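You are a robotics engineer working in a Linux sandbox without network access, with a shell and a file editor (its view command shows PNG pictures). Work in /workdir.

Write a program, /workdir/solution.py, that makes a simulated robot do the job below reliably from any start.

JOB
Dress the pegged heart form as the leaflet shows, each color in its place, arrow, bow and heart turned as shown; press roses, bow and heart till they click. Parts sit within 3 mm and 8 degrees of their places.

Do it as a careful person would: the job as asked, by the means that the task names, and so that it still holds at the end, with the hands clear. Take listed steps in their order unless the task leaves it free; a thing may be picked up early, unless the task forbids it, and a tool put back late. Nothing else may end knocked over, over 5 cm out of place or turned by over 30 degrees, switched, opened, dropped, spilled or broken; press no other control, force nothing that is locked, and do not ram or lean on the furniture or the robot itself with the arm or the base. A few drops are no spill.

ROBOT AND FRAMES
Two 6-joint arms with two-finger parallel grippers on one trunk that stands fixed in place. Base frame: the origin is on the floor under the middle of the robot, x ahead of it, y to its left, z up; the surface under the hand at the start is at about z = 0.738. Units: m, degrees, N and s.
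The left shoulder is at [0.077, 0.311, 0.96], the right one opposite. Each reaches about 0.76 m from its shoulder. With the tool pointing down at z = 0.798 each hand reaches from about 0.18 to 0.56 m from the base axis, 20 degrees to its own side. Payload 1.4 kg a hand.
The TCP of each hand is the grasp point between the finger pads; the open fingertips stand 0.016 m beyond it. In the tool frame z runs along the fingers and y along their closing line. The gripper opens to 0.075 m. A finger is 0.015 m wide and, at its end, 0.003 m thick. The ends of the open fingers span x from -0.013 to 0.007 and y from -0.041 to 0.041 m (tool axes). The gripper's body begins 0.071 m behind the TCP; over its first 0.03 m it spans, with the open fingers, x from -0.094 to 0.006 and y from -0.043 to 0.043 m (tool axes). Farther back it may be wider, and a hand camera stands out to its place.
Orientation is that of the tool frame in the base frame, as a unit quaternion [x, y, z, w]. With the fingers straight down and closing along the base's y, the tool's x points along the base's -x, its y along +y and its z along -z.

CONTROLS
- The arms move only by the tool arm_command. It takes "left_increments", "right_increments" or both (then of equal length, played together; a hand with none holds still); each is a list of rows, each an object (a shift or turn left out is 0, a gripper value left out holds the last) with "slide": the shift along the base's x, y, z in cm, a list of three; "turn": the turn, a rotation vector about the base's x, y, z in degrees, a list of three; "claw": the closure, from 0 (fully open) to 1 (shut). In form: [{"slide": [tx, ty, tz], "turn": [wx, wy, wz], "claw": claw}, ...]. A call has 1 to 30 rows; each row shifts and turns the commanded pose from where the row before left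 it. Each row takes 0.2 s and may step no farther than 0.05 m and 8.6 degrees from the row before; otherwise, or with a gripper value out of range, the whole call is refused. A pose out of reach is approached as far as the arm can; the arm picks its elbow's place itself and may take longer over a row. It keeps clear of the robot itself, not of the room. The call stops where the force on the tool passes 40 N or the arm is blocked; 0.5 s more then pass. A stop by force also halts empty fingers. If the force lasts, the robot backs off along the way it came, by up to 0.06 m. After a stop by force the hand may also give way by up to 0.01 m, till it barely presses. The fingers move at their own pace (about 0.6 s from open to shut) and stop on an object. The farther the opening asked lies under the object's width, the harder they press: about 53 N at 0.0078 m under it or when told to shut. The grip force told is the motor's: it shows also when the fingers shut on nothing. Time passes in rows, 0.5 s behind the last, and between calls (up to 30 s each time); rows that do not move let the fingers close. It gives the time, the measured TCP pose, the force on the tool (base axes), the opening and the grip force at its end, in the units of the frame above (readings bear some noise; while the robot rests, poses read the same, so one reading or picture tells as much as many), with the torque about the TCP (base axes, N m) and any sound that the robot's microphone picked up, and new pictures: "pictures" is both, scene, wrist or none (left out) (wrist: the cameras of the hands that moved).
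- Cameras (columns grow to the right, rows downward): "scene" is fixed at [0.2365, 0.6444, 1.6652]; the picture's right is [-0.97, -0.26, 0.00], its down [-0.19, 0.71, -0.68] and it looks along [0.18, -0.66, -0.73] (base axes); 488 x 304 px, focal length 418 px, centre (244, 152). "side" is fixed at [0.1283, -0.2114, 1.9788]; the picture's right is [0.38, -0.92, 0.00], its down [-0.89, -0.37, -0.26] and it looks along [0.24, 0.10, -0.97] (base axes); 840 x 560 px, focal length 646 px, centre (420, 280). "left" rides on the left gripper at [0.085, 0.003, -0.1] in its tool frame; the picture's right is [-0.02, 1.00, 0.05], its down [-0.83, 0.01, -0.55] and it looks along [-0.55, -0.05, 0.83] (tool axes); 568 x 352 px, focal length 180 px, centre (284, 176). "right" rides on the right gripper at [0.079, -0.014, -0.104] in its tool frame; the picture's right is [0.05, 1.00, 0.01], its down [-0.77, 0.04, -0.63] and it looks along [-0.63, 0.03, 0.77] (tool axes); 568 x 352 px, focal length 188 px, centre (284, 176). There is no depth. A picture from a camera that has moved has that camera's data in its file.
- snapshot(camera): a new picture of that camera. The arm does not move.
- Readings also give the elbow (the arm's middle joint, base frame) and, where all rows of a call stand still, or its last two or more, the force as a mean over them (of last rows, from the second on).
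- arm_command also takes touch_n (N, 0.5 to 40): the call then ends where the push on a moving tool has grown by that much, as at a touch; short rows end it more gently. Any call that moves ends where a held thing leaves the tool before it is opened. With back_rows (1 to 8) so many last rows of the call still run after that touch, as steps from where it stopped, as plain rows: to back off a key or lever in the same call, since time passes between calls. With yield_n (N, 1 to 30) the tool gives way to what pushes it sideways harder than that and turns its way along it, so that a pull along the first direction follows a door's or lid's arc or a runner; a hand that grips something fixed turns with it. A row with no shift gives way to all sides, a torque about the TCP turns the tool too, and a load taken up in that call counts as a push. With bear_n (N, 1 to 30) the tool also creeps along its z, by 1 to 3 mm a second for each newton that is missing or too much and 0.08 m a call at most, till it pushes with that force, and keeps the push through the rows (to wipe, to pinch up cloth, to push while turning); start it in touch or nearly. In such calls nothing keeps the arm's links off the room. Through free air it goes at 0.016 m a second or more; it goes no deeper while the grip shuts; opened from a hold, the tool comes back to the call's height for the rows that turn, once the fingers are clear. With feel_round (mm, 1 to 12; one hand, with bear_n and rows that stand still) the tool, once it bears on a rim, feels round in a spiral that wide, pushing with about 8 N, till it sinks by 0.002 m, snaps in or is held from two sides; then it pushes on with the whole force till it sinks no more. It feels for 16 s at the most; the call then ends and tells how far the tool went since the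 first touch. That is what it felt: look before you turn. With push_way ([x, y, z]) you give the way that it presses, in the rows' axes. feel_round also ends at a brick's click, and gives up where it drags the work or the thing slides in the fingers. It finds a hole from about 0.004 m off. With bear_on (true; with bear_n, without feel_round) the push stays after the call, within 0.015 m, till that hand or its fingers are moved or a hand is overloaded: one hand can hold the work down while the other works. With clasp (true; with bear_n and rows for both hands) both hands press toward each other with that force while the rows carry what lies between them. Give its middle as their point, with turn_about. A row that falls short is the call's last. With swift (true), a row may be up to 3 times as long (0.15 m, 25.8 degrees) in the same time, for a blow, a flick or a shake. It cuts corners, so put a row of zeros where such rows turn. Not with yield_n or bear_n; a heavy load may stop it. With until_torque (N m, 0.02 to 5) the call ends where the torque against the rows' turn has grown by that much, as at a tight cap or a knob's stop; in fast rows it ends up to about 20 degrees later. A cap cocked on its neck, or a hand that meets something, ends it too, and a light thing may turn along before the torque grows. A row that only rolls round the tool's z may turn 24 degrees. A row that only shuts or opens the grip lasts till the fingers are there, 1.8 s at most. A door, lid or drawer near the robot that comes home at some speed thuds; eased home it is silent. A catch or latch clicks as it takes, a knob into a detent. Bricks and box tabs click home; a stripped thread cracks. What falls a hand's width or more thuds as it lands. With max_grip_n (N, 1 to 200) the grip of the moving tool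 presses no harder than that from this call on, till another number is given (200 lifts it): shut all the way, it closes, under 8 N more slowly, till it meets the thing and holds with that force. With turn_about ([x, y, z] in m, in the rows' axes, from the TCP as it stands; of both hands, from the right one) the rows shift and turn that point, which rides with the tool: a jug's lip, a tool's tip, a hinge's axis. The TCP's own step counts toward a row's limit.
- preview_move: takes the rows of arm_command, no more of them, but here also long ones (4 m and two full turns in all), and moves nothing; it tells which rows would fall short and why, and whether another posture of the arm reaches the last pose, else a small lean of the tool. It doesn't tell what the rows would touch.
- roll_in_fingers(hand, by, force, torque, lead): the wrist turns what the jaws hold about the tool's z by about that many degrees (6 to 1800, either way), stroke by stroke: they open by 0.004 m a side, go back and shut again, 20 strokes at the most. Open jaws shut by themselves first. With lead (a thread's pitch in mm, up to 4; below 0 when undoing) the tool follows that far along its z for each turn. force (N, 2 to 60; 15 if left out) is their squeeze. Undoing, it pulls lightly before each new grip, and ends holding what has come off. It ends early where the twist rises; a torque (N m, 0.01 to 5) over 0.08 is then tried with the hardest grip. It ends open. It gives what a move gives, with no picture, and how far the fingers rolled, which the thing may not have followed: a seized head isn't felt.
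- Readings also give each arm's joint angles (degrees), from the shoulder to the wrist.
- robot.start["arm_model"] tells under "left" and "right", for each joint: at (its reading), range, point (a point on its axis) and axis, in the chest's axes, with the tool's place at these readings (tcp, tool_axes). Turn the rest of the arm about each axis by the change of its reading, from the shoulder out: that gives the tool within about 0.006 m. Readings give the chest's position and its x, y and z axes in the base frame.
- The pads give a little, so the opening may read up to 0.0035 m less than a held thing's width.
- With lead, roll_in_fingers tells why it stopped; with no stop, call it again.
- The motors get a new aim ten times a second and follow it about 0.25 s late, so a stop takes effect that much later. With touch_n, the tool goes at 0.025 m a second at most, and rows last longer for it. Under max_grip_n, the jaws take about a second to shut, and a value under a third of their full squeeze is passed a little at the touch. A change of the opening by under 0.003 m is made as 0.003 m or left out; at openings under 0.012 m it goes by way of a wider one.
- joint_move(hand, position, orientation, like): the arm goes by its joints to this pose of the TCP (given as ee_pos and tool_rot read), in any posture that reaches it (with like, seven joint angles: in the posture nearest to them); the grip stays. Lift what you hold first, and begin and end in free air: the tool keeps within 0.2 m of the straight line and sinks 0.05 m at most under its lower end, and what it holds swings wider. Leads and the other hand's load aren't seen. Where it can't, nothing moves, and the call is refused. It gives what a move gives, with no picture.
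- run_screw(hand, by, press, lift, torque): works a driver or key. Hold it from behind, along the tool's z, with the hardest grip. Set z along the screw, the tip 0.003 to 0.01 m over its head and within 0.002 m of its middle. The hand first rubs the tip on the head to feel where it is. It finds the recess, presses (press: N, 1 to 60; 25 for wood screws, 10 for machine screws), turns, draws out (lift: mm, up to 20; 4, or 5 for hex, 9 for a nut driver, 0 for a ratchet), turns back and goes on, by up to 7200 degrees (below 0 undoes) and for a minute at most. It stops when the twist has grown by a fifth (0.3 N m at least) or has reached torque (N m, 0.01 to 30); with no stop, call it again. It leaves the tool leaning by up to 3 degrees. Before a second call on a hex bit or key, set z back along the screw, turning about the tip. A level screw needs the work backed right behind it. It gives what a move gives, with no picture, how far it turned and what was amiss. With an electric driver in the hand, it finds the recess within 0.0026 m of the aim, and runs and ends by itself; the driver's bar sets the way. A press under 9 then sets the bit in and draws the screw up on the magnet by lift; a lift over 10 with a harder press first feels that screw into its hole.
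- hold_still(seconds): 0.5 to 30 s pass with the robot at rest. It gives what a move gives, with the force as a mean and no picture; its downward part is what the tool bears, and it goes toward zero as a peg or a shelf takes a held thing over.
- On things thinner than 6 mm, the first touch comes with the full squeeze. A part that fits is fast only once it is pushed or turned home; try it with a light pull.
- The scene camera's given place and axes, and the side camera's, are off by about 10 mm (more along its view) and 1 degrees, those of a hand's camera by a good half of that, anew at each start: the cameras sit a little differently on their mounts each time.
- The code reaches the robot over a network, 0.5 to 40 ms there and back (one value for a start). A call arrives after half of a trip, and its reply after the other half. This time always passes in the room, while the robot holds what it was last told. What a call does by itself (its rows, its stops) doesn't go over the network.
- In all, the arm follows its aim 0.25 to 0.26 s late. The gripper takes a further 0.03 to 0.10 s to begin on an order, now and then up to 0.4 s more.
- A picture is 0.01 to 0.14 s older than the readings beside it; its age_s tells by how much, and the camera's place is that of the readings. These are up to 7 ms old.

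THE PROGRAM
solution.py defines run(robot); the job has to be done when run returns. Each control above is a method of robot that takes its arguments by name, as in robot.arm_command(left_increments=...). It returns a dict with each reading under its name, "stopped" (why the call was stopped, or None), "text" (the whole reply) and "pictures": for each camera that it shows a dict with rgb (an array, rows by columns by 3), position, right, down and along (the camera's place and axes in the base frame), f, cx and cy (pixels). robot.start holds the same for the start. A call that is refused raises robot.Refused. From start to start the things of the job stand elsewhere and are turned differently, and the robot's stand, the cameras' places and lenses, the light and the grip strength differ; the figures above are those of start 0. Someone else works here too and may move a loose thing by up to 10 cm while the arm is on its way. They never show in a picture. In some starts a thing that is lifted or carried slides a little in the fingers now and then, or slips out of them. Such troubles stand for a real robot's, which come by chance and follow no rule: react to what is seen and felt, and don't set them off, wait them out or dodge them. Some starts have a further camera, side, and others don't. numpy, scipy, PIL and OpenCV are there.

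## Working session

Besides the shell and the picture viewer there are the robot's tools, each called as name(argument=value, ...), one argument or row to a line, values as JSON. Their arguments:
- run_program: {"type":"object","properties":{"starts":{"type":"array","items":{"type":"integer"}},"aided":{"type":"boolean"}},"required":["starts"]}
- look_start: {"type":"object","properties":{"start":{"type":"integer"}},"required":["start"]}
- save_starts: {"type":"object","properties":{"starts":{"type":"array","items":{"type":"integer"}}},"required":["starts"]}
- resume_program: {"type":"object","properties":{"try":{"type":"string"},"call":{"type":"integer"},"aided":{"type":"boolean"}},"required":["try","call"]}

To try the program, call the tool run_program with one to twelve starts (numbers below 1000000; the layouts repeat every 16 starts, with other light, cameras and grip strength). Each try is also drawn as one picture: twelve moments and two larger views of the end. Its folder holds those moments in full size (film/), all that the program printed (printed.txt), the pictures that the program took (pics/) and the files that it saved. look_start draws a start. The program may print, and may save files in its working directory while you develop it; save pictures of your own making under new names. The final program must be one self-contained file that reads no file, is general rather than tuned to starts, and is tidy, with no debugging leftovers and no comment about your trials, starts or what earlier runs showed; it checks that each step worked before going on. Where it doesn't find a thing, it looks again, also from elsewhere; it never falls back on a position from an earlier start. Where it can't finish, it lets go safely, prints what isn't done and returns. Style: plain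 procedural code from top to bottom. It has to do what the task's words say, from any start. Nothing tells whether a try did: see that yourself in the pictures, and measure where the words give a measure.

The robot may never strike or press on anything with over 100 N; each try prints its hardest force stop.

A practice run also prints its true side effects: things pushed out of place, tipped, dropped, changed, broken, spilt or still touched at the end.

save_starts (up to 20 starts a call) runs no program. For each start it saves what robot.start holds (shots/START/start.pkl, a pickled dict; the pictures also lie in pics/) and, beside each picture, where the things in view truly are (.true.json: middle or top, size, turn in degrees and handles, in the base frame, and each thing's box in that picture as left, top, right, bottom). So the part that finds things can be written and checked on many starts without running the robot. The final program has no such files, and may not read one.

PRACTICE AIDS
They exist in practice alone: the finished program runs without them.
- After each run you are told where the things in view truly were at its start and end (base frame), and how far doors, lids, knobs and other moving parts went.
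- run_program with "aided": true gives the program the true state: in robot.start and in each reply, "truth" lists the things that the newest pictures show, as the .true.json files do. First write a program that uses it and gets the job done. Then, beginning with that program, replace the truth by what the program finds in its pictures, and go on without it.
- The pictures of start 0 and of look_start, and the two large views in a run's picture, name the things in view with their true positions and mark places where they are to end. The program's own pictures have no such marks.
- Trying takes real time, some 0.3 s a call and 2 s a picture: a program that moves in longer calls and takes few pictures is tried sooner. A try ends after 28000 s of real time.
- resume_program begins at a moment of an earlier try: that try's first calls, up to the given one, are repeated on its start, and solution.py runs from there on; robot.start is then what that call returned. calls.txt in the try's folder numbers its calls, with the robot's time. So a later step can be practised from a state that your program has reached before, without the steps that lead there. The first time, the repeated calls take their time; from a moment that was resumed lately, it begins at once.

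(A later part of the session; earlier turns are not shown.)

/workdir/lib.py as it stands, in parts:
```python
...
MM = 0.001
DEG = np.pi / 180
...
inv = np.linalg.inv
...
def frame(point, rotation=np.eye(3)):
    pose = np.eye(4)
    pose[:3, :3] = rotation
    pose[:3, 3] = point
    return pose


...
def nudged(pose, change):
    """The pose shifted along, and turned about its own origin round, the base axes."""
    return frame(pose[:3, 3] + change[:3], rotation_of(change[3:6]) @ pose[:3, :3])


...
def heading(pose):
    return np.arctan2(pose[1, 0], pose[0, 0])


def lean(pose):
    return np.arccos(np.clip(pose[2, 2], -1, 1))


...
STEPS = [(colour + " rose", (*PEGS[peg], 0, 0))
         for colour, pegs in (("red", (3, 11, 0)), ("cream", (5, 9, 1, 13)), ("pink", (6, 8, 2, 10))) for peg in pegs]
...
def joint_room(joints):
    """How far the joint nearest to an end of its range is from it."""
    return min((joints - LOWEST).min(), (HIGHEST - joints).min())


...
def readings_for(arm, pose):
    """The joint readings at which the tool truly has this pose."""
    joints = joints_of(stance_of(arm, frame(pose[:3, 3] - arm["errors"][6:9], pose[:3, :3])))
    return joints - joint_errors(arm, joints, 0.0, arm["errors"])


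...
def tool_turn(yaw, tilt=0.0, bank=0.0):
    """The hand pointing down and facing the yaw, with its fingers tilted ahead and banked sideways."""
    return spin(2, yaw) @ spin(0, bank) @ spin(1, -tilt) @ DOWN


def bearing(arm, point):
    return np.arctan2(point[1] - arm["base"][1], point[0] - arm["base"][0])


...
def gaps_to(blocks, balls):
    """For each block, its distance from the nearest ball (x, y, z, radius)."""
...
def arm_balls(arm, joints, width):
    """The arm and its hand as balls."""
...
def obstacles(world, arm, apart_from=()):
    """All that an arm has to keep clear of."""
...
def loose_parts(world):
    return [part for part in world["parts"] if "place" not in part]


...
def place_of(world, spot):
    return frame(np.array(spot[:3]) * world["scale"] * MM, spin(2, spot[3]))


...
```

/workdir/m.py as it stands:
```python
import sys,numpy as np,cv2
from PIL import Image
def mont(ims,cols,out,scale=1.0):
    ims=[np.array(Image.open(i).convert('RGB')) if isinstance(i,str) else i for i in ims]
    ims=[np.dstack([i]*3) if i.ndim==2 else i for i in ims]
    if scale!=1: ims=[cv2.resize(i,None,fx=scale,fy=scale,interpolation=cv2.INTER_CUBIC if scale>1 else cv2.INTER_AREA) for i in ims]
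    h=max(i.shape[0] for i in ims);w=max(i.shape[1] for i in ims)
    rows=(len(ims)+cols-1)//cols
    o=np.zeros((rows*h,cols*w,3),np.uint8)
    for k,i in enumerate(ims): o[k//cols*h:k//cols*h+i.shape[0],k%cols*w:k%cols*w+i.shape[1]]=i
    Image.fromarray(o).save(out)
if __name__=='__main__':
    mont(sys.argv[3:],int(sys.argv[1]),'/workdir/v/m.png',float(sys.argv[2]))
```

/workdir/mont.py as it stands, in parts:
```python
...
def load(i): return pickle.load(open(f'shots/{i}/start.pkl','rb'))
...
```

```bash
cd /workdir && cat src/30_vision* src/45_survey*
```

```text
# ---------------------------------------------------------------- pictures

def project(view, points, camera=None):
    camera = view["camera"] if camera is None else camera
    local = (np.asarray(points) - camera[:3, 3]) @ camera[:3, :3]
    return local[..., :2] / np.maximum(local[..., 2:], 5 * MM) * view["f"] + view["centre"]


def rays(view, pixels):
    flat = (np.asarray(pixels, float) - view["centre"]) / view["f"]
    return np.concatenate([flat, np.ones_like(flat[..., :1])], -1) @ view["camera"][:3, :3].T


def on_level(view, pixels, height):
    """Where the rays through these pixels meet a level plane."""
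    eye, ways = view["camera"][:3, 3], rays(view, pixels)
    return eye + ways * (height - eye[2]) / np.minimum(ways[..., 2:], -1e-3)


def sample(image, pixels):
    """The image's values at these pixels; zero outside it."""
    pixels = np.asarray(pixels, np.float32)
    if not pixels.size:
        return np.zeros(pixels.shape[:-1] + image.shape[2:])
    values = cv2.remap(image, pixels.reshape(len(pixels), -1, 2), None, cv2.INTER_LINEAR)
    return values.reshape(pixels.shape[:-1] + image.shape[2:])


def cover(view, pieces, margin=0):
    """Mask of what convex pieces, given by their corners, hide in the picture."""
    mask = np.zeros(view["rgb"].shape[:2], np.uint8)
    for piece in pieces:
        if ((piece - view["camera"][:3, 3]) @ view["camera"][:3, 2]).max() > 0.02:
            corners = np.clip(project(view, piece), -2000, 2000)
            cv2.fillConvexPoly(mask, cv2.convexHull(np.int32(np.round(corners * 8))), 1, shift=3)
    return cv2.dilate(mask, np.ones((2 * margin + 1,) * 2, np.uint8)) > 0


def gripper_pieces(arm):
    """The gripper as convex pieces in the tool frame."""
    half = arm["width"] / MM / 2
    tip = np.array([[8, 0, 14], [8, 2, 14], [-8, 0, 15], [-45, 0, -31], [8, 7, -15], [8, 0, -23]])
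    root = np.array([[8, 7, -15], [8, 0, -15], [8, 25, -55], [8, 25, -72], [8, 0, -72], [-45, 0, -31],
                     [-68, 0, -65], [-68, 25, -72]])
    pieces = [(piece + [0, half, 0]) * [1, side, 1] for piece in (tip, root) for side in (1, -1)]
    pieces.append(box((7, -20), (-22 - half, 38 - half), (-65, -78)))
    pieces.append(np.vstack([box((-6, -80), (-52, 52), (-71, -113)), box((-14, -80), (-32, 32), (-170,))]))
    return [piece * [1, -arm["side"], 1] * MM for piece in pieces]


PLATE = [box((0, PLATE_FRONT), (y, y + 0.087), (-0.17, -0.09)) for y in np.arange(-5, 5) * 0.087]


def place_view(view, arm):
    """Sets the camera's pose, and the part of the picture that the gripper leaves free."""
    view["tool"] = true_pose(arm, view["joints"], view["slack"])
    view["camera"] = view["tool"] @ arm["mount"]
    free = ~cover(view, [carry(view["tool"], piece) for piece in view["gripper"]], 2)
    free &= ~cover(view, [piece + arm["chest"] for piece in PLATE], 4)
    view["free"] = np.pad(free[2:-2, 2:-2], 2).astype(np.float32)


def look(arm):
    """The hand camera's picture at the present pose."""
    if arm["picture"] is None:
        stay(arm, picture=True)
    picture, arm["picture"] = arm["picture"], None
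    view = dict(rgb=picture["rgb"], f=picture["f"], centre=np.array([picture["cx"], picture["cy"]]) - 0.5,
                hand=arm["name"], joints=arm["joints"], slack=arm["slack"], width=arm["width"],
                gripper=gripper_pieces(arm), balance=arm["balance"], maps={})
    place_view(view, arm)
    return view


BOARD_COLOUR = np.float32([110, 119, 129])
TINTS = {"green": (-0.6, 1, -0.4), "warm": (1, 0, -1), "red": (1, -0.5, -0.5), "teal": (-1, 0.6, 0.4)}


def tint(view, name):
    """Map of how strongly each pixel has a colour, whatever the brightness of the light."""
    if name not in view["maps"]:
        rgb = cv2.GaussianBlur(view["rgb"] * view["balance"], (0, 0), 0.6)
        grey = rgb.mean(2)
        if name == "dark":
            values = -np.log(grey + 40)
        elif name == "dark green":
            values = tint(view, "green") - 0.5 * grey / (cv2.GaussianBlur(grey, (0, 0), 8) + 10)
        elif name == "pale":
            values = tint(view, "red") + 0.5 * grey / (cv2.GaussianBlur(grey, (0, 0), 12) + 10)
        else:
            values = rgb @ np.float32(TINTS[name]) / (cv2.GaussianBlur(grey, (0, 0), 4) + 10)
        view["maps"][name] = values.astype(np.float32)
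    return view["maps"][name]


def ramp(values, start, end):
    return np.clip((values - start) / (end - start), 0, 1)


def material(view, name, pixels=None):
    """How surely these pixels, or all, show a material, by their colour beside the board's."""
    if "materials" not in view["maps"]:
        rgb = cv2.GaussianBlur(view["rgb"] * view["balance"] / BOARD_COLOUR, (0, 0), 0.6) + 0.05
        redness, blueness, light = np.log([rgb[..., 0] / rgb[..., 1], rgb[..., 2] / rgb[..., 1], rgb.mean(2)])
        hue, glare = redness + 0.6 * blueness, ramp((view["rgb"] + np.float32([0, 35, 35])).min(2), 245, 252)
        red, teal = ramp(redness, 0.6, 1.0), ramp(redness, -0.15, -0.35) * ramp(blueness - redness, -0.05, 0.1)
        warm = np.maximum(ramp(redness - 0.15 * blueness + 0.05 * light, 0.05, 0.1), glare)
        warm *= ramp(light, -1.1, -0.8) * ramp(hue, -0.15, -0.08) * (1 - red)
        pale = warm * np.maximum(ramp(hue, 0.11, 0.05), ramp(hue + 0.25 * light, 0.17, 0.25)).clip(0.4)
        ground = ramp(abs(redness + 0.02), 0.1, 0.06) * ramp(abs(blueness + 0.07), 0.2, 0.13) * ramp(light, -0.7, -0.4)
        shares = {
            "red": red, "scarlet": red * ramp(light - 0.5 * redness, -1.45, -1.15), "teal": teal,
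            "pale": pale, "pink": warm * ramp(hue, 0.06, 0.14), "white": pale * ramp(light, 0, 0.25),
            "socket": ramp(hue, -0.15, -0.25) * (1 - teal),
            "ground": ground * (1 - glare), "board": ground * ramp(blueness, -0.09, -0.04) * ramp(light, 0.4, 0.3)}
        view["maps"]["materials"] = {key: np.uint8(share * 255 + 0.5) for key, share in shares.items()}
    image = view["maps"]["materials"][name]
    return (image if pixels is None else sample(image, pixels)) / np.float32(255)


def find_edges(view, name, pixels, normals, reach):
    """Along each normal, the pixel where the map falls most steeply, and by how much it falls."""
    if not len(pixels):
        return pixels, np.zeros(0)
    offsets = np.arange(-reach - 1.5, reach + 1.6, 0.5)
    values = sample(tint(view, name), pixels[:, None] + offsets[:, None] * normals[:, None])
    falls, offsets = (values[:, :-4] + values[:, 1:-3] - values[:, 3:-1] - values[:, 4:]) / 2, offsets[2:-2]
    peaks = (falls[:, 1:-1] >= falls[:, :-2]) & (falls[:, 1:-1] >= falls[:, 2:])
    best = np.argmax(peaks * falls[:, 1:-1] * (1 - 0.4 * (offsets[1:-1] / (reach + 0.5)) ** 2), 1)
    each = np.arange(len(best))
    before, at, after = falls[each, best], falls[each, best + 1], falls[each, best + 2]
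    offset = offsets[best + 1] + np.clip(0.25 * (after - before) / np.maximum(2 * at - before - after, 1e-9), -0.5, 0.5)
    return pixels + offset[:, None] * normals, at * peaks[each, best]


def picture_normals(view, points, tangents):
    """Pixels of edge points, and there the direction to the right of the edge."""
    pixels = project(view, points)
    along = unit(project(view, points + 0.1 * MM * unit(tangents)) - pixels)
    return pixels, np.c_[-along[:, 1], along[:, 0]]


def robust_step(misses, x, spread, noise):
    """Improves x so that the misses (pixels) vanish, disregarding outliers; x is held to zero by its spread.

    Gives x and the information matrix of the misses."""
    value, slope = jacobian(misses, x)
    slope, scaled, step = slope * spread, x / spread, np.zeros(len(x))
    for width in (4 * noise, 2 * noise, noise, noise):
        weights = 1 / (width ** 2 + (value + slope @ step) ** 2)
        information = slope.T @ (weights[:, None] * slope)
        step = -np.linalg.solve(information + np.eye(len(x)), slope.T @ (weights * value) + scaled)
    return x + step * spread, information / np.outer(spread, spread)


def silhouette(view, pieces, pose, spacing=2.0):
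    """Points on the visible outline of convex pieces: for each piece its map's name, the points, their normals."""
    hulls = []
    for name, corners in pieces:
        placed = carry(pose, corners)
        depth = (placed - view["camera"][:3, 3]) @ view["camera"][:3, 2]
        if depth.min() > 0.02:
            pixels = project(view, placed)
            order = cv2.convexHull(pixels.astype(np.float32), returnPoints=False)[:, 0]
            sides = np.roll(pixels[order], -1, 0) - pixels[order]
            hulls.append(dict(name=name, corners=corners[order], pixels=pixels[order], lengths=norm(sides, axis=1),
                              normals=unit(np.c_[sides[:, 1], -sides[:, 0]]),
                              distance=norm(placed.mean(0) - view["camera"][:3, 3])))
    outlines = []
    for hull in hulls:
        ends = np.cumsum(hull["lengths"])
        along = np.arange(spacing / 2, ends[-1], max(spacing, ends[-1] / 150))
        side = np.searchsorted(ends, along)
        share = ((ends[side] - along) / hull["lengths"][side])[:, None]
        points = share * hull["corners"][side] + (1 - share) * np.roll(hull["corners"], -1, 0)[side]
        normals = hull["normals"][side]
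        outside = project(view, carry(pose, points)) + 1.5 * normals
        seen = np.ones(len(points), bool)
        for other in hulls:
            if other is not hull and (other["name"] == hull["name"] or other["distance"] < hull["distance"]):
                seen &= (outside @ other["normals"].T - (other["pixels"] * other["normals"]).sum(1)).max(1) > 0
        outlines.append((hull["name"], points[seen], normals[seen]))
    return outlines


def fit_edges(views, edges, pose, pivot, spread, reaches):
    """Lays a thing's edges on pictures, by shifting and turning it in the frame of the pivot.

    edges(view, pose) gives each kind of edge: its map's name, its points, and their normals in the picture, which are
    the shorter the less they count. Gives the pose, its information matrix, how many points fit, and of how many."""
    change, lever = np.zeros(6), inv(pivot) @ pose
    for reach in reaches:
        placed, matches, tried = pivot @ twist(change) @ lever, [], 0
        for view in views:
            for name, points, normals in edges(view, placed):
                pixels, across = project(view, carry(placed, points)), unit(normals)
                seen = sample(view["free"], pixels[:, None] + across[:, None] * [[-1], [1]]).min(1) > 0.9
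                found, fall = find_edges(view, name, pixels[seen], across[seen], reach)
                matches.append((view, *np.hsplit(np.c_[points[seen], found, normals[seen]][fall > 0.06], [3, 5])))
                tried += seen.sum()
        if tried < 8:
            return pose, np.zeros((6, 6)), 0, 8

        def misses(x):
            moved = pivot @ twist(x) @ lever
            return np.concatenate([((project(view, carry(moved, points)) - found) * normals).sum(1)
                                   for view, points, found, normals in matches])
        change, information = robust_step(misses, change, spread, max(0.4, reach / 5))
    return pivot @ twist(change) @ lever, information, (np.abs(misses(change)) < 0.75).sum(), tried


def viewpoint(arm, target, distance, rotation, ahead=22 * DEG):
    """The tool pose at which the camera sees a point, that far ahead of the tool's own direction."""
    way = np.array([-np.sin(ahead), 0, np.cos(ahead)])
    return frame(target - rotation @ (arm["mount"][:3, 3] + distance * way), rotation)


def usable(world, arm, blocks, pose, margin):
    joints = readings_for(arm, pose)
    return joint_room(joints) > 3 * DEG and clearance(world, arm, blocks, joints, OPENING) > margin


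def look_round(world, arm, aside=0):
    """Pictures of the table from high up, two of them with the fingers shut."""
    park(world, other_arm(world, arm))
    near = [(0.27, swing, 5) for swing in (50, 20, -10, -35, -60)]
    far = [(0.37, swing, 12) for swing in (-50, -30, -10, 10, 35)]
    views = []
    for index, (reach, swing, tilt) in enumerate(near + far):
        swing = (swing + aside) * DEG * arm["side"]
        pose = frame(arm["base"] + [reach * np.cos(swing), reach * np.sin(swing), 0.04], tool_turn(swing, tilt * DEG))
        travel(world, arm, pose, 0 if index in (1, 3) else OPENING, rest=3, picture=True)
        views.append(look(arm))
    return views


def take_pictures(world, arm, poses):
    views = []
    park(world, other_arm(world, arm))
    while poses:
        nearest = np.argmin([np.abs(readings_for(arm, pose) - arm["joints"]).max() for pose in poses])
        travel(world, arm, poses.pop(nearest), OPENING, rest=3, picture=True)
        views.append(look(arm))
    return views


def nearest_arm(world, point):
    """The arm that can best look at a point."""
    return min(world["arms"].values(), key=lambda arm: abs(norm((point - arm["base"])[:2]) - 0.35))


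def study(world, arm, point, scatter, count):
    """Pictures of a spot from several sides."""
    chance, blocks, poses = world["chance"], obstacles(world, arm, [other_arm(world, arm)]), []
    for _ in range(3000):
        target = point + np.r_[chance.uniform(-scatter, scatter, 2), 0]
        turn = tool_turn(*(chance.uniform([-70, -20, -22], [70, 35, 22]) * DEG + [bearing(arm, target), 0, 0]))
        pose = viewpoint(arm, target, chance.uniform(0.22, 0.45), turn)
        unknown = "leaflet" not in world and carry(inv(world["form"]), pose[:3, 3])[1] > 0.06
        if pose[2, 3] > world["form"][2, 3] + 0.09 and not unknown and usable(world, arm, blocks, pose, 0.03):
            poses.append(pose)
        if len(poses) == 2 * count:
            break
    return take_pictures(world, arm, sorted(poses, key=lambda pose: norm(pose[:3, 3] - point))[:count])


def survey(world):
    """Pictures of the board and its surroundings, each time from somewhere else."""
    views = []
    for arm in world["arms"].values():
        blocks, poses = obstacles(world, arm, [other_arm(world, arm)]), []
        for reach, tilt, shown in ((0.2, -6, 0.22), (0.29, 3, 0.35), (0.39, 12, 0.5)):
            for swing in (np.arange(-80, 60, 26) + world["chance"].uniform(0, 26)) * DEG:
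                ahead = spin(2, swing)[:, 0]
                pose = frame(arm["base"] + reach * ahead, tool_turn(swing, tilt * DEG))
                near = depth_in(world["board outline"], arm["base"] + shown * ahead) > -0.13
                if near and usable(world, arm, blocks, pose, 0.03):
                    poses.append(pose)
        views += take_pictures(world, arm, poses)
    return views


def balance_colours(world, arm, views):
    """Sets a camera's colour balance by the board inside the form."""
    views = [view for view in views if view["hand"] == arm["name"]]
    spots = carry(world["form"], layers(circle(15, (0, 10)), -FORM_HEIGHT) * MM)[:, None]
    colours = np.vstack([sample(view["rgb"], project(view, spots))[sample(view["free"], project(view, spots)) > 0.9]
                         for view in views])
    arm["balance"] = BOARD_COLOUR / np.float32(np.percentile(colours, range(25, 76), 0).mean(0))
    for view in views:
        view.update(balance=arm["balance"], maps={})


def get_bearings(world):
    """Finds the form and measures both arms and their cameras against it. Gives all the pictures."""
    arms, views = list(world["arms"].values()), []
    for arm in arms:
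        seen = look_round(world, arm)
        measure_mount(arm, seen)
        for view in seen:
            place_view(view, arm)
        views += seen
    if not sum(sight_form(view, world) for view in views):
        views += [view for arm in arms for view in look_round(world, arm, 12)]
        if not sum(sight_form(view, world) for view in views):
            raise RuntimeError("the form is not in sight")
    for arm in reversed(arms):
        calibrate(world, views)
        seen = study(world, arm, world["form"][:3, 3], 0.06, 11)
        for view in seen:
            sight_form(view, world)
        views += seen
    world["misfit"] = calibrate(world, views)
    world["table"] = world["board"] - BOARD_THICKNESS
    for arm in arms:
        balance_colours(world, arm, views)
    return views
```

```bash
cd /workdir && cat dev.py; echo ------; cat e30.py; echo ------; cat res.sh; echo -----; cat build.py; echo ----; cat q12.py; echo ----; cat q31.py; cat lg.sh; cat ed.py
```

```text
# ---- development only
import pickle as _pk, time as _time
np.set_printoptions(precision=2,suppress=True,linewidth=200)
class Rec:
    def __init__(s,robot):
        s.r=robot;s.start=robot.start;s.Refused=robot.Refused;s.f=open('calls.pkl','wb');s.last=robot.start;s.n=0;s.t=robot.start.get('t',0);s.put('start',{},robot.start)
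    def put(s,name,k,r):
        r=dict(r);r['pictures']={a:dict(b,rgb=cv2.imencode('.png',b['rgb'],[cv2.IMWRITE_PNG_COMPRESSION,1])[1]) for a,b in r.get('pictures',{}).items()}
        _pk.dump((name,k,r),s.f);s.f.flush()
    def __getattr__(s,name):
        def f(**k):
            try: r=getattr(s.r,name)(**k)
            except s.Refused as e:
                s.put(name,k,{'refused':str(e)});note('REFUSED',name,str(e)[:200]);raise
            s.n+=1;s.put(name,k,r);s.last=r;s.t=r.get('t',s.t)
            x=[l for l in r['text'].split('\n') if not l.startswith(('t:','left_','right_','chest','left joints','right joints','stops so far'))]
            if name!='preview_move' and (x or r['stopped']): note('  reply:',[l[:150] for l in x] or r['stopped'])
            return r
        return f
_log=open('log.txt','w');_R=[None]
def note(*a):
    print(f'[{_R[0].n} {_R[0].t:.0f}]' if _R[0] else '',*[round(float(x),4) if isinstance(x,(float,np.floating)) else x for x in a],file=_log,flush=True)
def wrap_robot(robot):
    _R[0]=Rec(robot);return _R[0]
def things(name): return [t for t in _R[0].last.get('truth',[]) if t['name'].endswith(name)]
def tool_at(p,yaw,tilt): return frame(p,spin(2,yaw*DEG)@spin(1,-tilt*DEG)@DOWN)
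def save_world(world):
    w=dict(world,arms={k:dict(a,robot=None,picture=None) for k,a in world['arms'].items()},mishaps=None)
    _pk.dump(w,open(f'w{_R[0].n}.pkl','wb'))
def load_world(robot,path):
    w=_pk.load(open(path,'rb'));w['mishaps']=(RuntimeError,robot.Refused);w.setdefault('chance',np.random.default_rng(1))
    for a in w['arms'].values(): a['robot']=robot;take_readings(a,robot.start);a['picture']=None
    return w
def describe(m):
    a=m['arm'];T=m['part']['pose']@m['hold'];m=dict(m,grip=grip_on(m['part']['kind'],T,m['part']['pose']));U=m['goal']@inv(m['grip'])
    return f"{m['part']['name']} {m['part']['pose'][:2,3]*100} {a['name'][0].upper()} tilt{np.degrees(np.arcsin(-T[2,0])):.0f}>{np.degrees(np.arcsin(-U[2,0])):.0f} roll{readings_for(a,T)[5]/DEG:.0f}>{readings_for(a,U)[5]/DEG:.0f}"+(f" w{m['width']/MM:.0f} x{inv(m['grip'])[0,3]/MM:.0f} bank{np.degrees(np.arcsin(T[2,1])):.0f}" if m['part']['kind']!='rose' else '')+f" ={m['cost']:.1f}"
def truth_parts(world,T=None):
    T=T or _R[0].last['truth'];f=[t for t in T if 'form' in t['name']]
    if f and 'G' not in world: f=f[0];world['G']=world['form']@inv(frame([*f['centre'][:2],f['foot_top_z'][0]+.02*world['scale']],spin(2,f['yaw']*DEG)))
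    o=[];s=world['scale']*MM
    for t in T:
        k=t['name'].split()[-1]
        if k in SHAPES:
            off,dy={'rose':((0,0),0),'heart':((0,0),-24.3),'bow':((-4,12.5),0),'arrow':((1,0),0)}[k]
            o.append(dict(kind=k,pose=world['G']@frame(t['centre'],spin(2,t['yaw']*DEG)@spin(0,t['tilt']*DEG))@frame([off[0]*s,off[1]*s,-t['size'][2]/2],spin(2,dy*DEG))))
    return o
_shots=[0]
def shot(world,view,items,tag='',half=None):
    P=[project(view,carry(T,p)) for k,T in items for _,p,_ in silhouette(view,pieces_of(world,k) if k!='peg' else [('x',layers(circle(2.5),0,9)*MM)],T)]
    uv=np.vstack(P) if P else view['centre'][None];c=(uv.min(0)+uv.max(0))/2;h=half or np.abs(uv-c).max()*1.2+6
    im=cv2.warpAffine(view['rgb'],np.array([[h/150,0,c[0]-h],[0,h/150,c[1]-h]]),(300,300),flags=cv2.INTER_CUBIC|cv2.WARP_INVERSE_MAP)
    for u in (uv-c+h)*150/h: cv2.circle(im,(int(u[0]+.5),int(u[1]+.5)),0,(255,255,0))
    im=im[::-1,::-1,::-1].copy();cv2.putText(im,f'{_R[0].n if _R[0] else ""} {tag}',(3,14),0,.45,(255,255,0));cv2.imwrite(f's{_shots[0]:03d}.png',im);_shots[0]+=1
def show(c): return np.asarray(c)*np.repeat([1e3,1/DEG],3)
def true_tilt(world,part):
    T=things(part['kind'])
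    if not T: return ''
    t=min(T,key=lambda t:norm(t['centre']-part['pose'][:3,3]));return f"true tilt {t['tilt']} yaw {t['yaw']} mine {lean(part['pose'])/DEG:.1f}"
def start_truth(i):
    import json,glob
    o=[]
    for f in glob.glob(f'/workdir/shots/{i}/pics/*.true.json'):
        for t in json.load(open(f))['things']:
            t.pop('box',None)
            if t not in o:o.append(t)
    return o
------

def dab(arm, spot, depth, lift=4*MM):
    point, joints, fine = (arm["pose"] @ arm["grip"])[:3, 3], arm["joints"], np.array([0, 1, 0, 1, 1, 0]) > 0
    effect, shoulder, drag = motion_matrix(arm, joints, point)[:3] * fine, np.eye(6)[1], friction(arm, joints)
    change, rise = np.linalg.lstsq(effect, spot - point, rcond=1e-6)[0], shoulder / effect[2, 1]
    here = np.where(fine, joints, arm["aim"])
    up = shoulder * (change - drag) + lift * rise
    across = (1 - shoulder) * (change + drag * np.sign(change) * (np.abs(change) > 0.03 * DEG))
    down = here + change + shoulder * drag
    command(arm, [here + up] + [here + up + across] * 3 + list(np.linspace(down + lift / 2 * rise, down - depth * rise, 4)))
    note("dab", (spot - point) / MM, "want", change[[1,3,4]] / DEG, "got", (arm["joints"] - joints) / DEG, arm["force"])
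    return (arm["pose"] @ arm["grip"])[:3, 3]

def map_peg(world, move):
    arm, part, size = move["arm"], move["part"], world["scale"] * MM
    place = inv(world["form"]) @ move["goal"]
    travel(world, arm, raised(move["goal"] @ inv(arm["grip"]), 0.045), rest=2, picture=True)
    goal = locate_place(world, check_grip(world, arm)[0], place)
    glide(arm, raised(goal @ inv(arm["grip"]), 0.018), 0.007, picture=True)
    goal = locate_place(world, check_grip(world, arm)[0], place)
    top = raised(goal, PEG_TOP * size)
    steer(arm, arm["grip"], top, LEVERS[part["kind"]], 0.5 * MM, 6 * MM)
    S = spin(2, bearing(arm, top[:3, 3]))
    pts = sorted([np.array([a + b / 2, b * .866, 0]) * 1.1 * MM for a in range(-3, 4) for b in range(-3, 4) if abs(a + b) <= 3], key=lambda p: (round(norm(p) / MM, 2), np.arctan2(p[1], p[0])))
    for i, p in enumerate(pts):
        got = dab(arm, top[:3, 3] + S @ p, 6 * MM)
        note("DAB", part["name"], p / MM, (got - top[:3, 3]) @ S / MM, arm["clicks"])
        if arm["clicks"]: return True
        if got[2] < top[2, 3] - 3 * MM:
            j = arm["joints"]; a = arm["aim"].copy(); a[1] = j[1] - friction(arm, j)[1] + (top[2, 3] + 3 * MM - got[2]) / motion_matrix(arm, j, got)[2, 1]
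            command(arm, [a] * 3)
        if i % 12 == 0:
            g0 = arm["grip"]; locate_place(world, check_grip(world, arm)[0], place); arm["grip"] = g0

_seat = seat
def seat(world, move):
    if move["part"]["kind"] == "arrow" or not map_peg(world, move):
        _seat(world, move)

def run(robot):
    robot = wrap_robot(robot)
    world = dict(arms={name: new_arm(robot, name) for name in ("left", "right")}, furniture=[], parts=[],
                 form=frame([0, 0, TABLE_HEIGHT + 0.028]), table=TABLE_HEIGHT + 0.04, shaken=False,
                 chance=np.random.default_rng(1), mishaps=(RuntimeError, robot.Refused))
    explore(world)
    try:
        for k in (0, 12, 11, 13):
            for _ in range(3):
                if not is_done(world, STEPS[k]):
                    save_world(world); work_on(world, STEPS[k])
    except RuntimeError as e: print(e)
------
# usage: res.sh WORLDFILE CALL [first:last steps]
cat > e_res.py <<X
def run(robot):
    robot=wrap_robot(robot);robot.n=$2;world=load_world(robot,'/workdir/$1')
    for step in STEPS[${3:-:}]: do_step(world,step)
    for arm in world["arms"].values(): park(world, arm)
X
python3 build.py dev.py e_res.py
-----
import glob,sys
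def source(extra=(),debug=True):
    s=''.join(open(f).read() for f in sorted(glob.glob('/workdir/src/*.py'))+list(extra))
    return s if debug else ''.join(l for l in s.splitlines(True) if not l.rstrip().endswith('#D'))
if __name__=='__main__':
    open('/workdir/lib.py','w').write(source()+'\nLOG=[]\ndef note(*a): LOG.append([round(float(x),2) if isinstance(x,(float,np.floating)) else x for x in a])\ndef shot(*a,**k): pass\n')
    if sys.argv[1:]!=['lib']: open('/workdir/solution.py','w').write(source(sys.argv[1:],bool(sys.argv[1:])).rstrip()+'\n')
----
from W import *
for i in map(int,sys.argv[1:]):
    w=pickle.load(open(f'worlds/{i}.pkl','rb'));w['chance']=np.random.default_rng(1);print('##',i)
    for name,spot in STEPS:
        C=[p for p in loose_parts(w) if p['name']==name];Q=w['form']@place_of(w,spot);p=C[0];rel=False
        for k in range(4):
            M=[m for p in C if (m:=direct_move(w,p,p['pose'],Q))]
            if M:
                m=min(M,key=lambda m:m['cost']);p=m['part']
                if m['cost']>7 or rel: print('  ',describe(m))
                if m['cost']>7 and (e:=relay_move(w,p,Q)) and e['cost']+3<m['cost']: print('   easier',describe(e));p['pose']=e['rest'];rel=True;continue
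                break
            t=time.time();rel=True
            for p in C:
                m=relay_move(w,p,Q)
                if m: break
            if not m: print('   NO',name,p['pose'][:2,3],round(time.time()-t));break
            print('   relay',describe(m),round(lean(m['goal'])/DEG),round(time.time()-t),'s');p['pose']=m['rest']
        p['pose']=Q;p['place']=place_of(w,spot)
----
from rp import *
for d in sys.argv[1:]:
    L=log(d);cur='';M={}
    for n,l in L:
        if l.startswith('====='): cur=l
        if cur.startswith('===== arrow') and l.startswith(('LOWERED','mounted arrow 1')): M[n]=l
    if not M: continue
    T={}
    for i,w,k,r,v in replay(d,min(M)-5,max(M),only=M):
        for t in r['truth']: T[t['name'].split()[-1]]=t
        if v is None: continue
        part=[p for p in w['parts'] if p['kind']=='arrow'][0];place=place_of(w,STEPS[11][1]);part['pose']=w['form']@place
        goal=locate_place(w,v,place);goal=locate_place(w,v,place);out=[]
        u=unhidden(w,v,part)
        for z,pitch in((0,0),(4.6,2.3),(4.6,-2.3),(9.2,0)):
            p,s=fit_part(w,'arrow',goal@frame([0,0,z*MM],spin(1,pitch*DEG)),[u],np.array([.3*MM,3*MM,4*MM,.5*DEG,2*DEG,1.5*DEG]),(5,3,2,1.5))
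            out.append((s,(ends_of(w,part,p)-ends_of(w,part,goal))@goal[:3,:3]/MM))
        s,e=max(out,key=lambda o:o[0])
        print(d,i,M[i][:7],'true',round((T['arrow']['centre'][2]-T['form']['centre'][2])*1e3),T['arrow']['tilt'],round(T['arrow']['yaw']-T['form']['yaw']-24.3),'| fit',round(s,2),e[0].round(1),e[1].round(1),'first',out[0][1][:,2].round(1))
# lg.sh dir lo hi [pattern] [width]
grep -v "reply: \['stops so far: [0-9]*, the hardest at [0-9]* N'\]" /workdir/runs/$1/log.txt | awk -F'[][ ]' -v a=$2 -v b=$3 '$2>=a && $2<=b' | grep -E "${4:-.}" | sed -e "s/the \(left\|right\) tool went since the first touch://" -e "s/'stops so far: [0-9]*, the hardest at [0-9]* N', //" -e 's/stopped in row [0-9]* (\(left\|right\) hand): //' -e 's/; the commanded pose.*//' -e 's/  */ /g' | cut -c1-${5:-150}
import glob
def F(f): return glob.glob(f'/workdir/src/{f}*')[0] if f[0].isdigit() else '/workdir/'+f
def sub(f,a,b,new):
    f=F(f);s=open(f).read();i=s.index(a);j=s.index(b,i+1) if b else len(s);open(f,'w').write(s[:i]+new+s[j:])
def rep(f,a,b):
    f=F(f);s=open(f).read();assert s.count(a)==1,(f,a,s.count(a));open(f,'w').write(s.replace(a,b))
```

```bash
cd /workdir && ls runs | tail -12; ./lg.sh 021_start13 0 100000 '=====|MISHAP|GONE' 140 | head -24; echo; ./lg.sh 021_start10 0 100000 '=====|MISHAP|GONE' 140 | head -40; cat W.py; cat rp.py
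```

```text
020_start7
020_start8
020_start9
021_start1
021_start10
021_start13
021_start3
021_start6
021_start8
022_start1
022_start4
023_start8
[90 162] ===== red rose [ 45.35 -15.71] R tilt15>15 roll1>-43 =2.5
[123 247] ===== red rose [40.25 1.82] R tilt20>20 roll1>-14 =0.9
[165 337] ===== relay red rose [36.19 12.07] L tilt45>-48 roll26>32 =5.9 [31.18 20.51] 87.0
[186 402] ===== relay red rose [31.15 20.71] R tilt45>-54 roll-16>-7 =39.4 [ 19.9 -46.82] 6.0
[202 471] ===== relay red rose [ 19.91 -46.34] R tilt-30>-24 roll-33>0 =34.4 [ 21.9 -15.64] 6.0
[221 532] ===== relay red rose [ 21.37 -15.87] R tilt-20>-14 roll10>18 =33.6 [ 23.02 -16.38] 6.0
[234 586] ===== relay red rose [ 22.31 -16.56] R tilt-20>-14 roll10>18 =33.4 [ 24.64 -17.02] 6.0
[247 638] ===== relay red rose [ 24.08 -17.18] R tilt-15>-9 roll21>18 =33.7 [ 21.97 -16.98] 6.0
[260 689] ===== relay red rose [ 21.44 -17.11] R tilt-20>-14 roll10>-17 =33.9 [ 28.94 -30.11] 6.0
[273 744] ===== relay red rose [ 29. -30.1] R tilt-15>-9 roll-10>1 =33.8 [ 28.63 -32.56] 6.0
[286 795] ===== relay red rose [ 28.29 -32.41] R tilt-20>-14 roll11>18 =33.4 [ 23.19 -17. ] 6.0
[299 848] ===== relay red rose [ 22.65 -17.2 ] R tilt-20>-14 roll10>18 =33.4 [ 24.3 -16.42] 6.0
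[312 901] ===== relay red rose [ 23.84 -16.72] R tilt-15>-9 roll11>19 =33.4 [ 24.65 -16.66] 6.0
[326 953] ===== relay red rose [ 24.11 -16.96] L tilt20>14 roll-5>-5 =33.6 [ 24.47 -17.16] 6.0
[341 1013] ===== relay red rose [ 23.99 -16.59] R tilt-15>-9 roll11>19 =34.3 [ 23.24 -14.12] 6.0
[357 1075] ===== relay red rose [ 22.98 -14.49] R tilt-20>-14 roll0>18 =33.9 [ 22.52 -15.08] 6.0
[370 1129] ===== relay red rose [ 22. -15.54] R tilt-15>-9 roll10>19 =33.4 [ 24.25 -17.29] 6.0

[90 168] ===== red rose [33.26 1.74] R tilt20>20 roll15>0 =0.9
[109 222] ===== red rose [50.71 26.61] L tilt20>20 roll-2>-47 =1.4
[131 264] ===== red rose [52.45 9.66] L tilt30>30 roll-3>-3 =1.9
[149 300] ===== cream rose [29.14 10.46] R tilt20>20 roll1>45 =1.0
[171 347] ===== cream rose [44.61 16.79] L tilt25>25 roll-2>-3 =0.9
[191 387] ===== cream rose [37.61 10.39] R tilt20>20 roll1>-30 =1.6
[210 428] ===== cream rose [41.25 26.01] L tilt25>25 roll-2>-32 =1.6
[230 466] ===== pink rose [26.03 0.56] R tilt20>20 roll15>76 =1.4
[250 510] ===== pink rose [27.5 18.03] R tilt20>20 roll1>-76 =1.7
[252 517] GONE ['pink rose']
[262 542] ===== pink rose [29.35 11.51] R tilt20>20 roll1>-76 =1.5
[282 585] ===== pink rose [22.15 8.31] R tilt30>30 roll98>-15 =3.0
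[319 639] ===== relay pink rose [17.25 -3.1 ] L tilt-20>-14 roll57>-2 =3.8 [26.29 3.19] 6.0
[325 660] GONE ['pink rose']
[333 677] ===== relay pink rose [17.39 -3.33] L tilt-20>-14 roll57>17 =3.4 [32.93 6.47] 6.0
[337 696] GONE ['pink rose']
[345 711] MISHAP no pink rose in sight
[401 806] ===== relay pink rose [17.19 -3.1 ] L tilt-20>-14 roll57>-2 =4.1 [27.3 7.82] 6.0
[407 832] GONE ['pink rose']
[415 849] ===== relay pink rose [17.14 -3.44] L tilt-20>-14 roll57>-2 =4.4 [30.82 11.69] 6.0
[420 869] GONE ['pink rose']
[428 885] ===== relay pink rose [17.33 -3.33] L tilt-20>-14 roll57>38 =3.7 [32.75 2.21] 6.0
[432 902] GONE ['pink rose']
[440 920] ===== relay pink rose [17.31 -3.34] L tilt-20>-14 roll57>38 =3.6 [28.69 2.29] 6.0
[444 938] GONE ['pink rose']
[454 954] ===== relay pink rose [17.35 -3.29] L tilt-20>-14 roll57>17 =3.5 [29.82 2.9 ] 6.0
[458 972] GONE ['pink rose']
[466 989] ===== pink rose [39.67 -5.17] R tilt20>20 roll-29>-29 =3.3
[477 1013] MISHAP the form is not where it was
[544 1130] ===== relay pink rose [17.38 -2.9 ] L tilt-20>-14 roll57>60 =3.8 [27. -0.62] 6.0
[550 1156] GONE ['pink rose']
[558 1171] ===== relay pink rose [17.33 -3.33] L tilt-20>-14 roll57>38 =3.7 [28.98 2.56] 6.0
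[562 1186] GONE ['pink rose']
[570 1203] MISHAP no pink rose in sight
[624 1297] ===== relay pink rose [17.34 -2.94] L tilt-20>-14 roll57>-2 =3.6 [25.43 10.69] 6.0
[630 1324] GONE ['pink rose']
[638 1340] ===== relay pink rose [17.31 -3.44] L tilt-20>-14 roll57>38 =3.9 [35.73 7.31] 6.0
[643 1359] GONE ['pink rose']
from lib import *
import pickle,time,sys,glob
from tr import truth
from m import mont
np.set_printoptions(precision=2,suppress=True,linewidth=200)
src=open('dev.py').read();exec(src[src.index('def describe'):src.index('_shots=')]);exec(src[src.index('def show'):src.index('def true_tilt')])
import lib;lib.show=show;lib.true_tilt=lambda *a:0;lib.describe=describe
def W(i,gt=True):
    w=pickle.load(open(f'/workdir/runs/{"015" if i<8 else "016"}_start{i}/w0.pkl','rb'))
    if gt: w['truth']=truth_parts(w,truth(i))
    return w
def WB(i):
    w=W(i)
    for a in w['arms'].values(): balance_colours(w,a,w['views'])
    return w
COL=dict(red=(255,0,0),pink=(0,-130,200),pale=(255,255,0),teal=(0,255,255),socket=(0,255,0),ground=(70,90,70),board=(-30,-50,50))
def classes(v): return np.uint8(np.clip(sum(material(v,k)[...,None]*c for k,c in COL.items()),0,255))
def WB(i):
    w=W(i)
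    for a in w['arms'].values(): balance_colours(w,a,w['views'])
    for v in w['views']: place_view(v,w['arms'][v['hand']])
    return w
def WP(i):
    w=WB(i);w.update({k:v for k,v in pickle.load(open(f'worlds/{i}.pkl','rb')).items() if k not in('views','arms','truth')});return w
from W import *
from calls import calls
import re
def replay(d,lo=0,hi=10**9,only=None):
    "yields i, world (last saved), call args, reply, view"
    ws=sorted(int(f.split('/w')[-1][:-4]) for f in glob.glob(f'/workdir/runs/{d}/w*.pkl'));w=None
    first=int(re.match(r'\[(\d+)',open(f'/workdir/runs/{d}/log.txt').readline()).group(1));off=first if first>50 and 'found arrow' not in open(f'/workdir/runs/{d}/log.txt').readline() else 0
    for i,(n,k,r) in enumerate(calls(d)):
        i+=off
        if i>hi: return
        v=None
        if w is not None and 'text' in r:
            for h,a in w['arms'].items():
                if h+'_increments' in k or k.get('hand')==h:
                    want=i>=lo and h in r['pictures'] and (only is None or i in only)
                    if want: r['pictures'][h]['rgb']=cv2.imdecode(r['pictures'][h]['rgb'],1)
                    take_readings(a,r)
                    if want: v=look(a)
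            if i>=lo: yield i,w,k,r,v
        if i in ws and (i>=max([x for x in ws if x<lo],default=0)): w=pickle.load(open(f'/workdir/runs/{d}/w{i}.pkl','rb'))
def log(d): return [(int(m.group(1)),m.group(2)) for m in (re.match(r'\[(\d+) \d+\] (.*)',l) for l in open(f'/workdir/runs/{d}/log.txt')) if m]
```

```bash
cd /workdir && ./lg.sh 021_start10 319 338 'sight|GONE|reply' 170; cat q16.py; rm -f v/m.png; python3 q16.py 021_start10 325 337; cat > q40.py <<'X'
from W import *
w=pickle.load(open('runs/021_start13/w221.pkl','rb'))
Q=w['form']@place_of(w,STEPS[2][1]);print('target',Q[:3,3],'form',w['form'][:3,3],heading(w['form'])/DEG,w['table'],w['board'])
for p in w['parts']: print(p['name'],p['pose'][:3,3]*100,round(lean(p['pose'])/DEG),'place' in p)
p=[p for p in loose_parts(w) if p['name']=='red rose'][0]
for a in w['arms'].values():
    print(a['name'],a['base'])
    B=obstacles(w,a,(p,*w['arms'].values()))
    for sl in (-10,0,4,10,20,30,40,48):
        tool=frame([0,0,.027],tool_turn(0,sl*DEG));g=inv(tool)
        out=[]
        for turn in np.arange(-105,106,15)*DEG:
            T=nudged(Q,np.r_[0,0,0,0,0,bearing(a,Q[:3,3])-(heading(Q@inv(g))+np.pi)+turn])@inv(g)
            j=readings_for(a,T);gp=gaps_to(B,arm_balls(a,j,.056));out.append((round(joint_room(j)/DEG),round(gp.min()/MM),int(gp.argmin())))
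        print(sl,out[::2])
X
python3 q40.py
```

```text
[323 656] sight [ 1.67 -2.22 0. ] 0.9341 [ 2.48 -3.66 0.46 -0.2 ] 0.5667
[324 658] sight [0.36 0.38 0.01] 0.9126 [ 0.42 -0.36 0.67 -0.04] 0.6596
[325 660] sight [0. 0. 0.] -1.0 [0. 0. 0. 0.] 0.0
[325 660] GONE ['pink rose']
[335 692] sight [-0.05 -1. 0. ] 0.9152 [ 0.16 -0.22 1. 0.2 ] 0.5517
[336 694] sight [ 0.96 -0.73 0.07] 0.9752 [ 1.21 -2.01 0.36 -0.12] 0.6279
[337 696] sight [0. 0. 0.] -1.0 [0. 0. 0. 0.] 0.0
[337 696] GONE ['pink rose']
import sys
from calls import *
from m import mont
d=sys.argv[1];want=[int(x) for x in sys.argv[2:]];ims=[]
for i,(n,k,r) in enumerate(calls(d)):
    if i in want:
        for p in r['pictures'].values():
            im=cv2.imdecode(p['rgb'],1)[::-1,::-1].copy();cv2.putText(im,str(i),(5,20),0,.6,(255,255,0));ims.append(im)
    if i>max(want): break
mont(ims,min(3,len(ims)),'v/m.png')
target [ 0.2  -0.26  0.76] form [ 0.3  -0.31  0.76] -119.67293759307924 0.7342521352470038 0.7429521352470039
arrow [ 22.45 -74.55  73.43] 0 False
bow [ 33.43 -56.    74.3 ] 0 False
heart [ 13.74 -57.07  74.3 ] 0 False
red rose [ 35.4  -21.46  76.22] 0 True
red rose [ 24.06 -41.37  76.22] 0 True
cream rose [38.06 -7.66 74.3 ] 0 False
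cream rose [ 35.36 -13.11  74.3 ] 0 False
cream rose [27.91  3.66 74.3 ] 0 False
pink rose [28.74 -9.6  74.3 ] 0 False
pink rose [29.49 -2.55 74.3 ] 0 False
pink rose [22.83 -4.62 74.3 ] 0 False
pink rose [46.42 -7.27 74.3 ] 0 False
cream rose [52.3   8.9  77.07] 180 False
red rose [ 21.37 -15.87  74.29] 0 False
left [0.06 0.3  0.96]
-10 [(-5, -41, 1), (-5, -39, 1), (-5, -42, 1), (-6, -41, 1), (-6, -37, 1), (-5, -30, 1), (-5, -6, 1), (-5, -4, 1)]
0 [(-5, -32, 1), (-5, -41, 1), (-5, -39, 1), (-5, -38, 1), (-5, -38, 1), (-5, -27, 1), (-5, -18, 1), (-5, -16, 1)]
4 [(-5, -30, 1), (-5, -39, 1), (-5, -41, 1), (-5, -36, 1), (-5, -36, 1), (-5, -26, 1), (-5, -24, 1), (-5, -22, 1)]
10 [(-5, -27, 1), (-5, -34, 1), (-5, -34, 1), (-5, -33, 1), (-5, -35, 1), (-5, -33, 1), (-5, -32, 1), (-5, -32, 1)]
20 [(-5, -23, 1), (-5, -25, 1), (-5, -23, 1), (-5, -23, 1), (-5, -30, 1), (-5, -46, 1), (-5, -48, 1), (-5, -51, 1)]
30 [(-8, -19, 1), (-5, -19, 1), (20, -15, 1), (38, -22, 1), (38, -33, 1), (21, -61, 1), (-5, -58, 1), (-8, -53, 1)]
40 [(-14, -18, 1), (-5, -8, 1), (41, -10, 1), (57, -23, 1), (57, -36, 1), (42, -44, 1), (-5, -46, 1), (-13, -52, 1)]
48 [(-19, -22, 1), (-5, -5, 1), (50, -5, 1), (67, -23, 1), (62, -42, 1), (52, -48, 1), (-5, -47, 1), (-18, -42, 1)]
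right [ 0.06 -0.3   0.96]
-10 [(12, -22, 1), (20, -13, 1), (26, 2, 1), (30, 2, 1), (30, 2, 1), (27, -16, 1), (21, -26, 1), (13, -38, 1)]
0 [(12, -23, 1), (16, -18, 1), (20, -11, 1), (22, -11, 1), (22, -11, 1), (20, -20, 1), (17, -22, 1), (12, -33, 1)]
4 [(12, -23, 1), (15, -21, 1), (17, -16, 1), (18, -16, 1), (19, -16, 1), (17, -22, 1), (15, -22, 1), (12, -31, 1)]
10 [(13, -23, 1), (13, -26, 1), (14, -26, 1), (14, -26, 1), (14, -26, 1), (14, -25, 1), (13, -21, 1), (13, -28, 1)]
20 [(5, -24, 1), (12, -44, 1), (8, -44, 1), (6, -44, 1), (6, -44, 1), (8, -30, 1), (12, -21, 1), (7, -21, 1)]
30 [(-8, -24, 1), (13, -60, 1), (5, -60, 1), (-1, -60, 1), (-2, -60, 1), (3, -34, 1), (12, -21, 1), (-6, -15, 1)]
40 [(-19, -25, 1), (7, -41, 1), (3, -44, 1), (-7, -48, 4), (-8, -49, 4), (1, -36, 1), (9, -22, 1), (-19, -10, 1)]
48 [(-27, -27, 1), (-6, -44, 1), (3, -48, 1), (-10, -61, 4), (-10, -64, 4), (1, -42, 1), (-5, -21, 1), (-28, -5, 1)]
```

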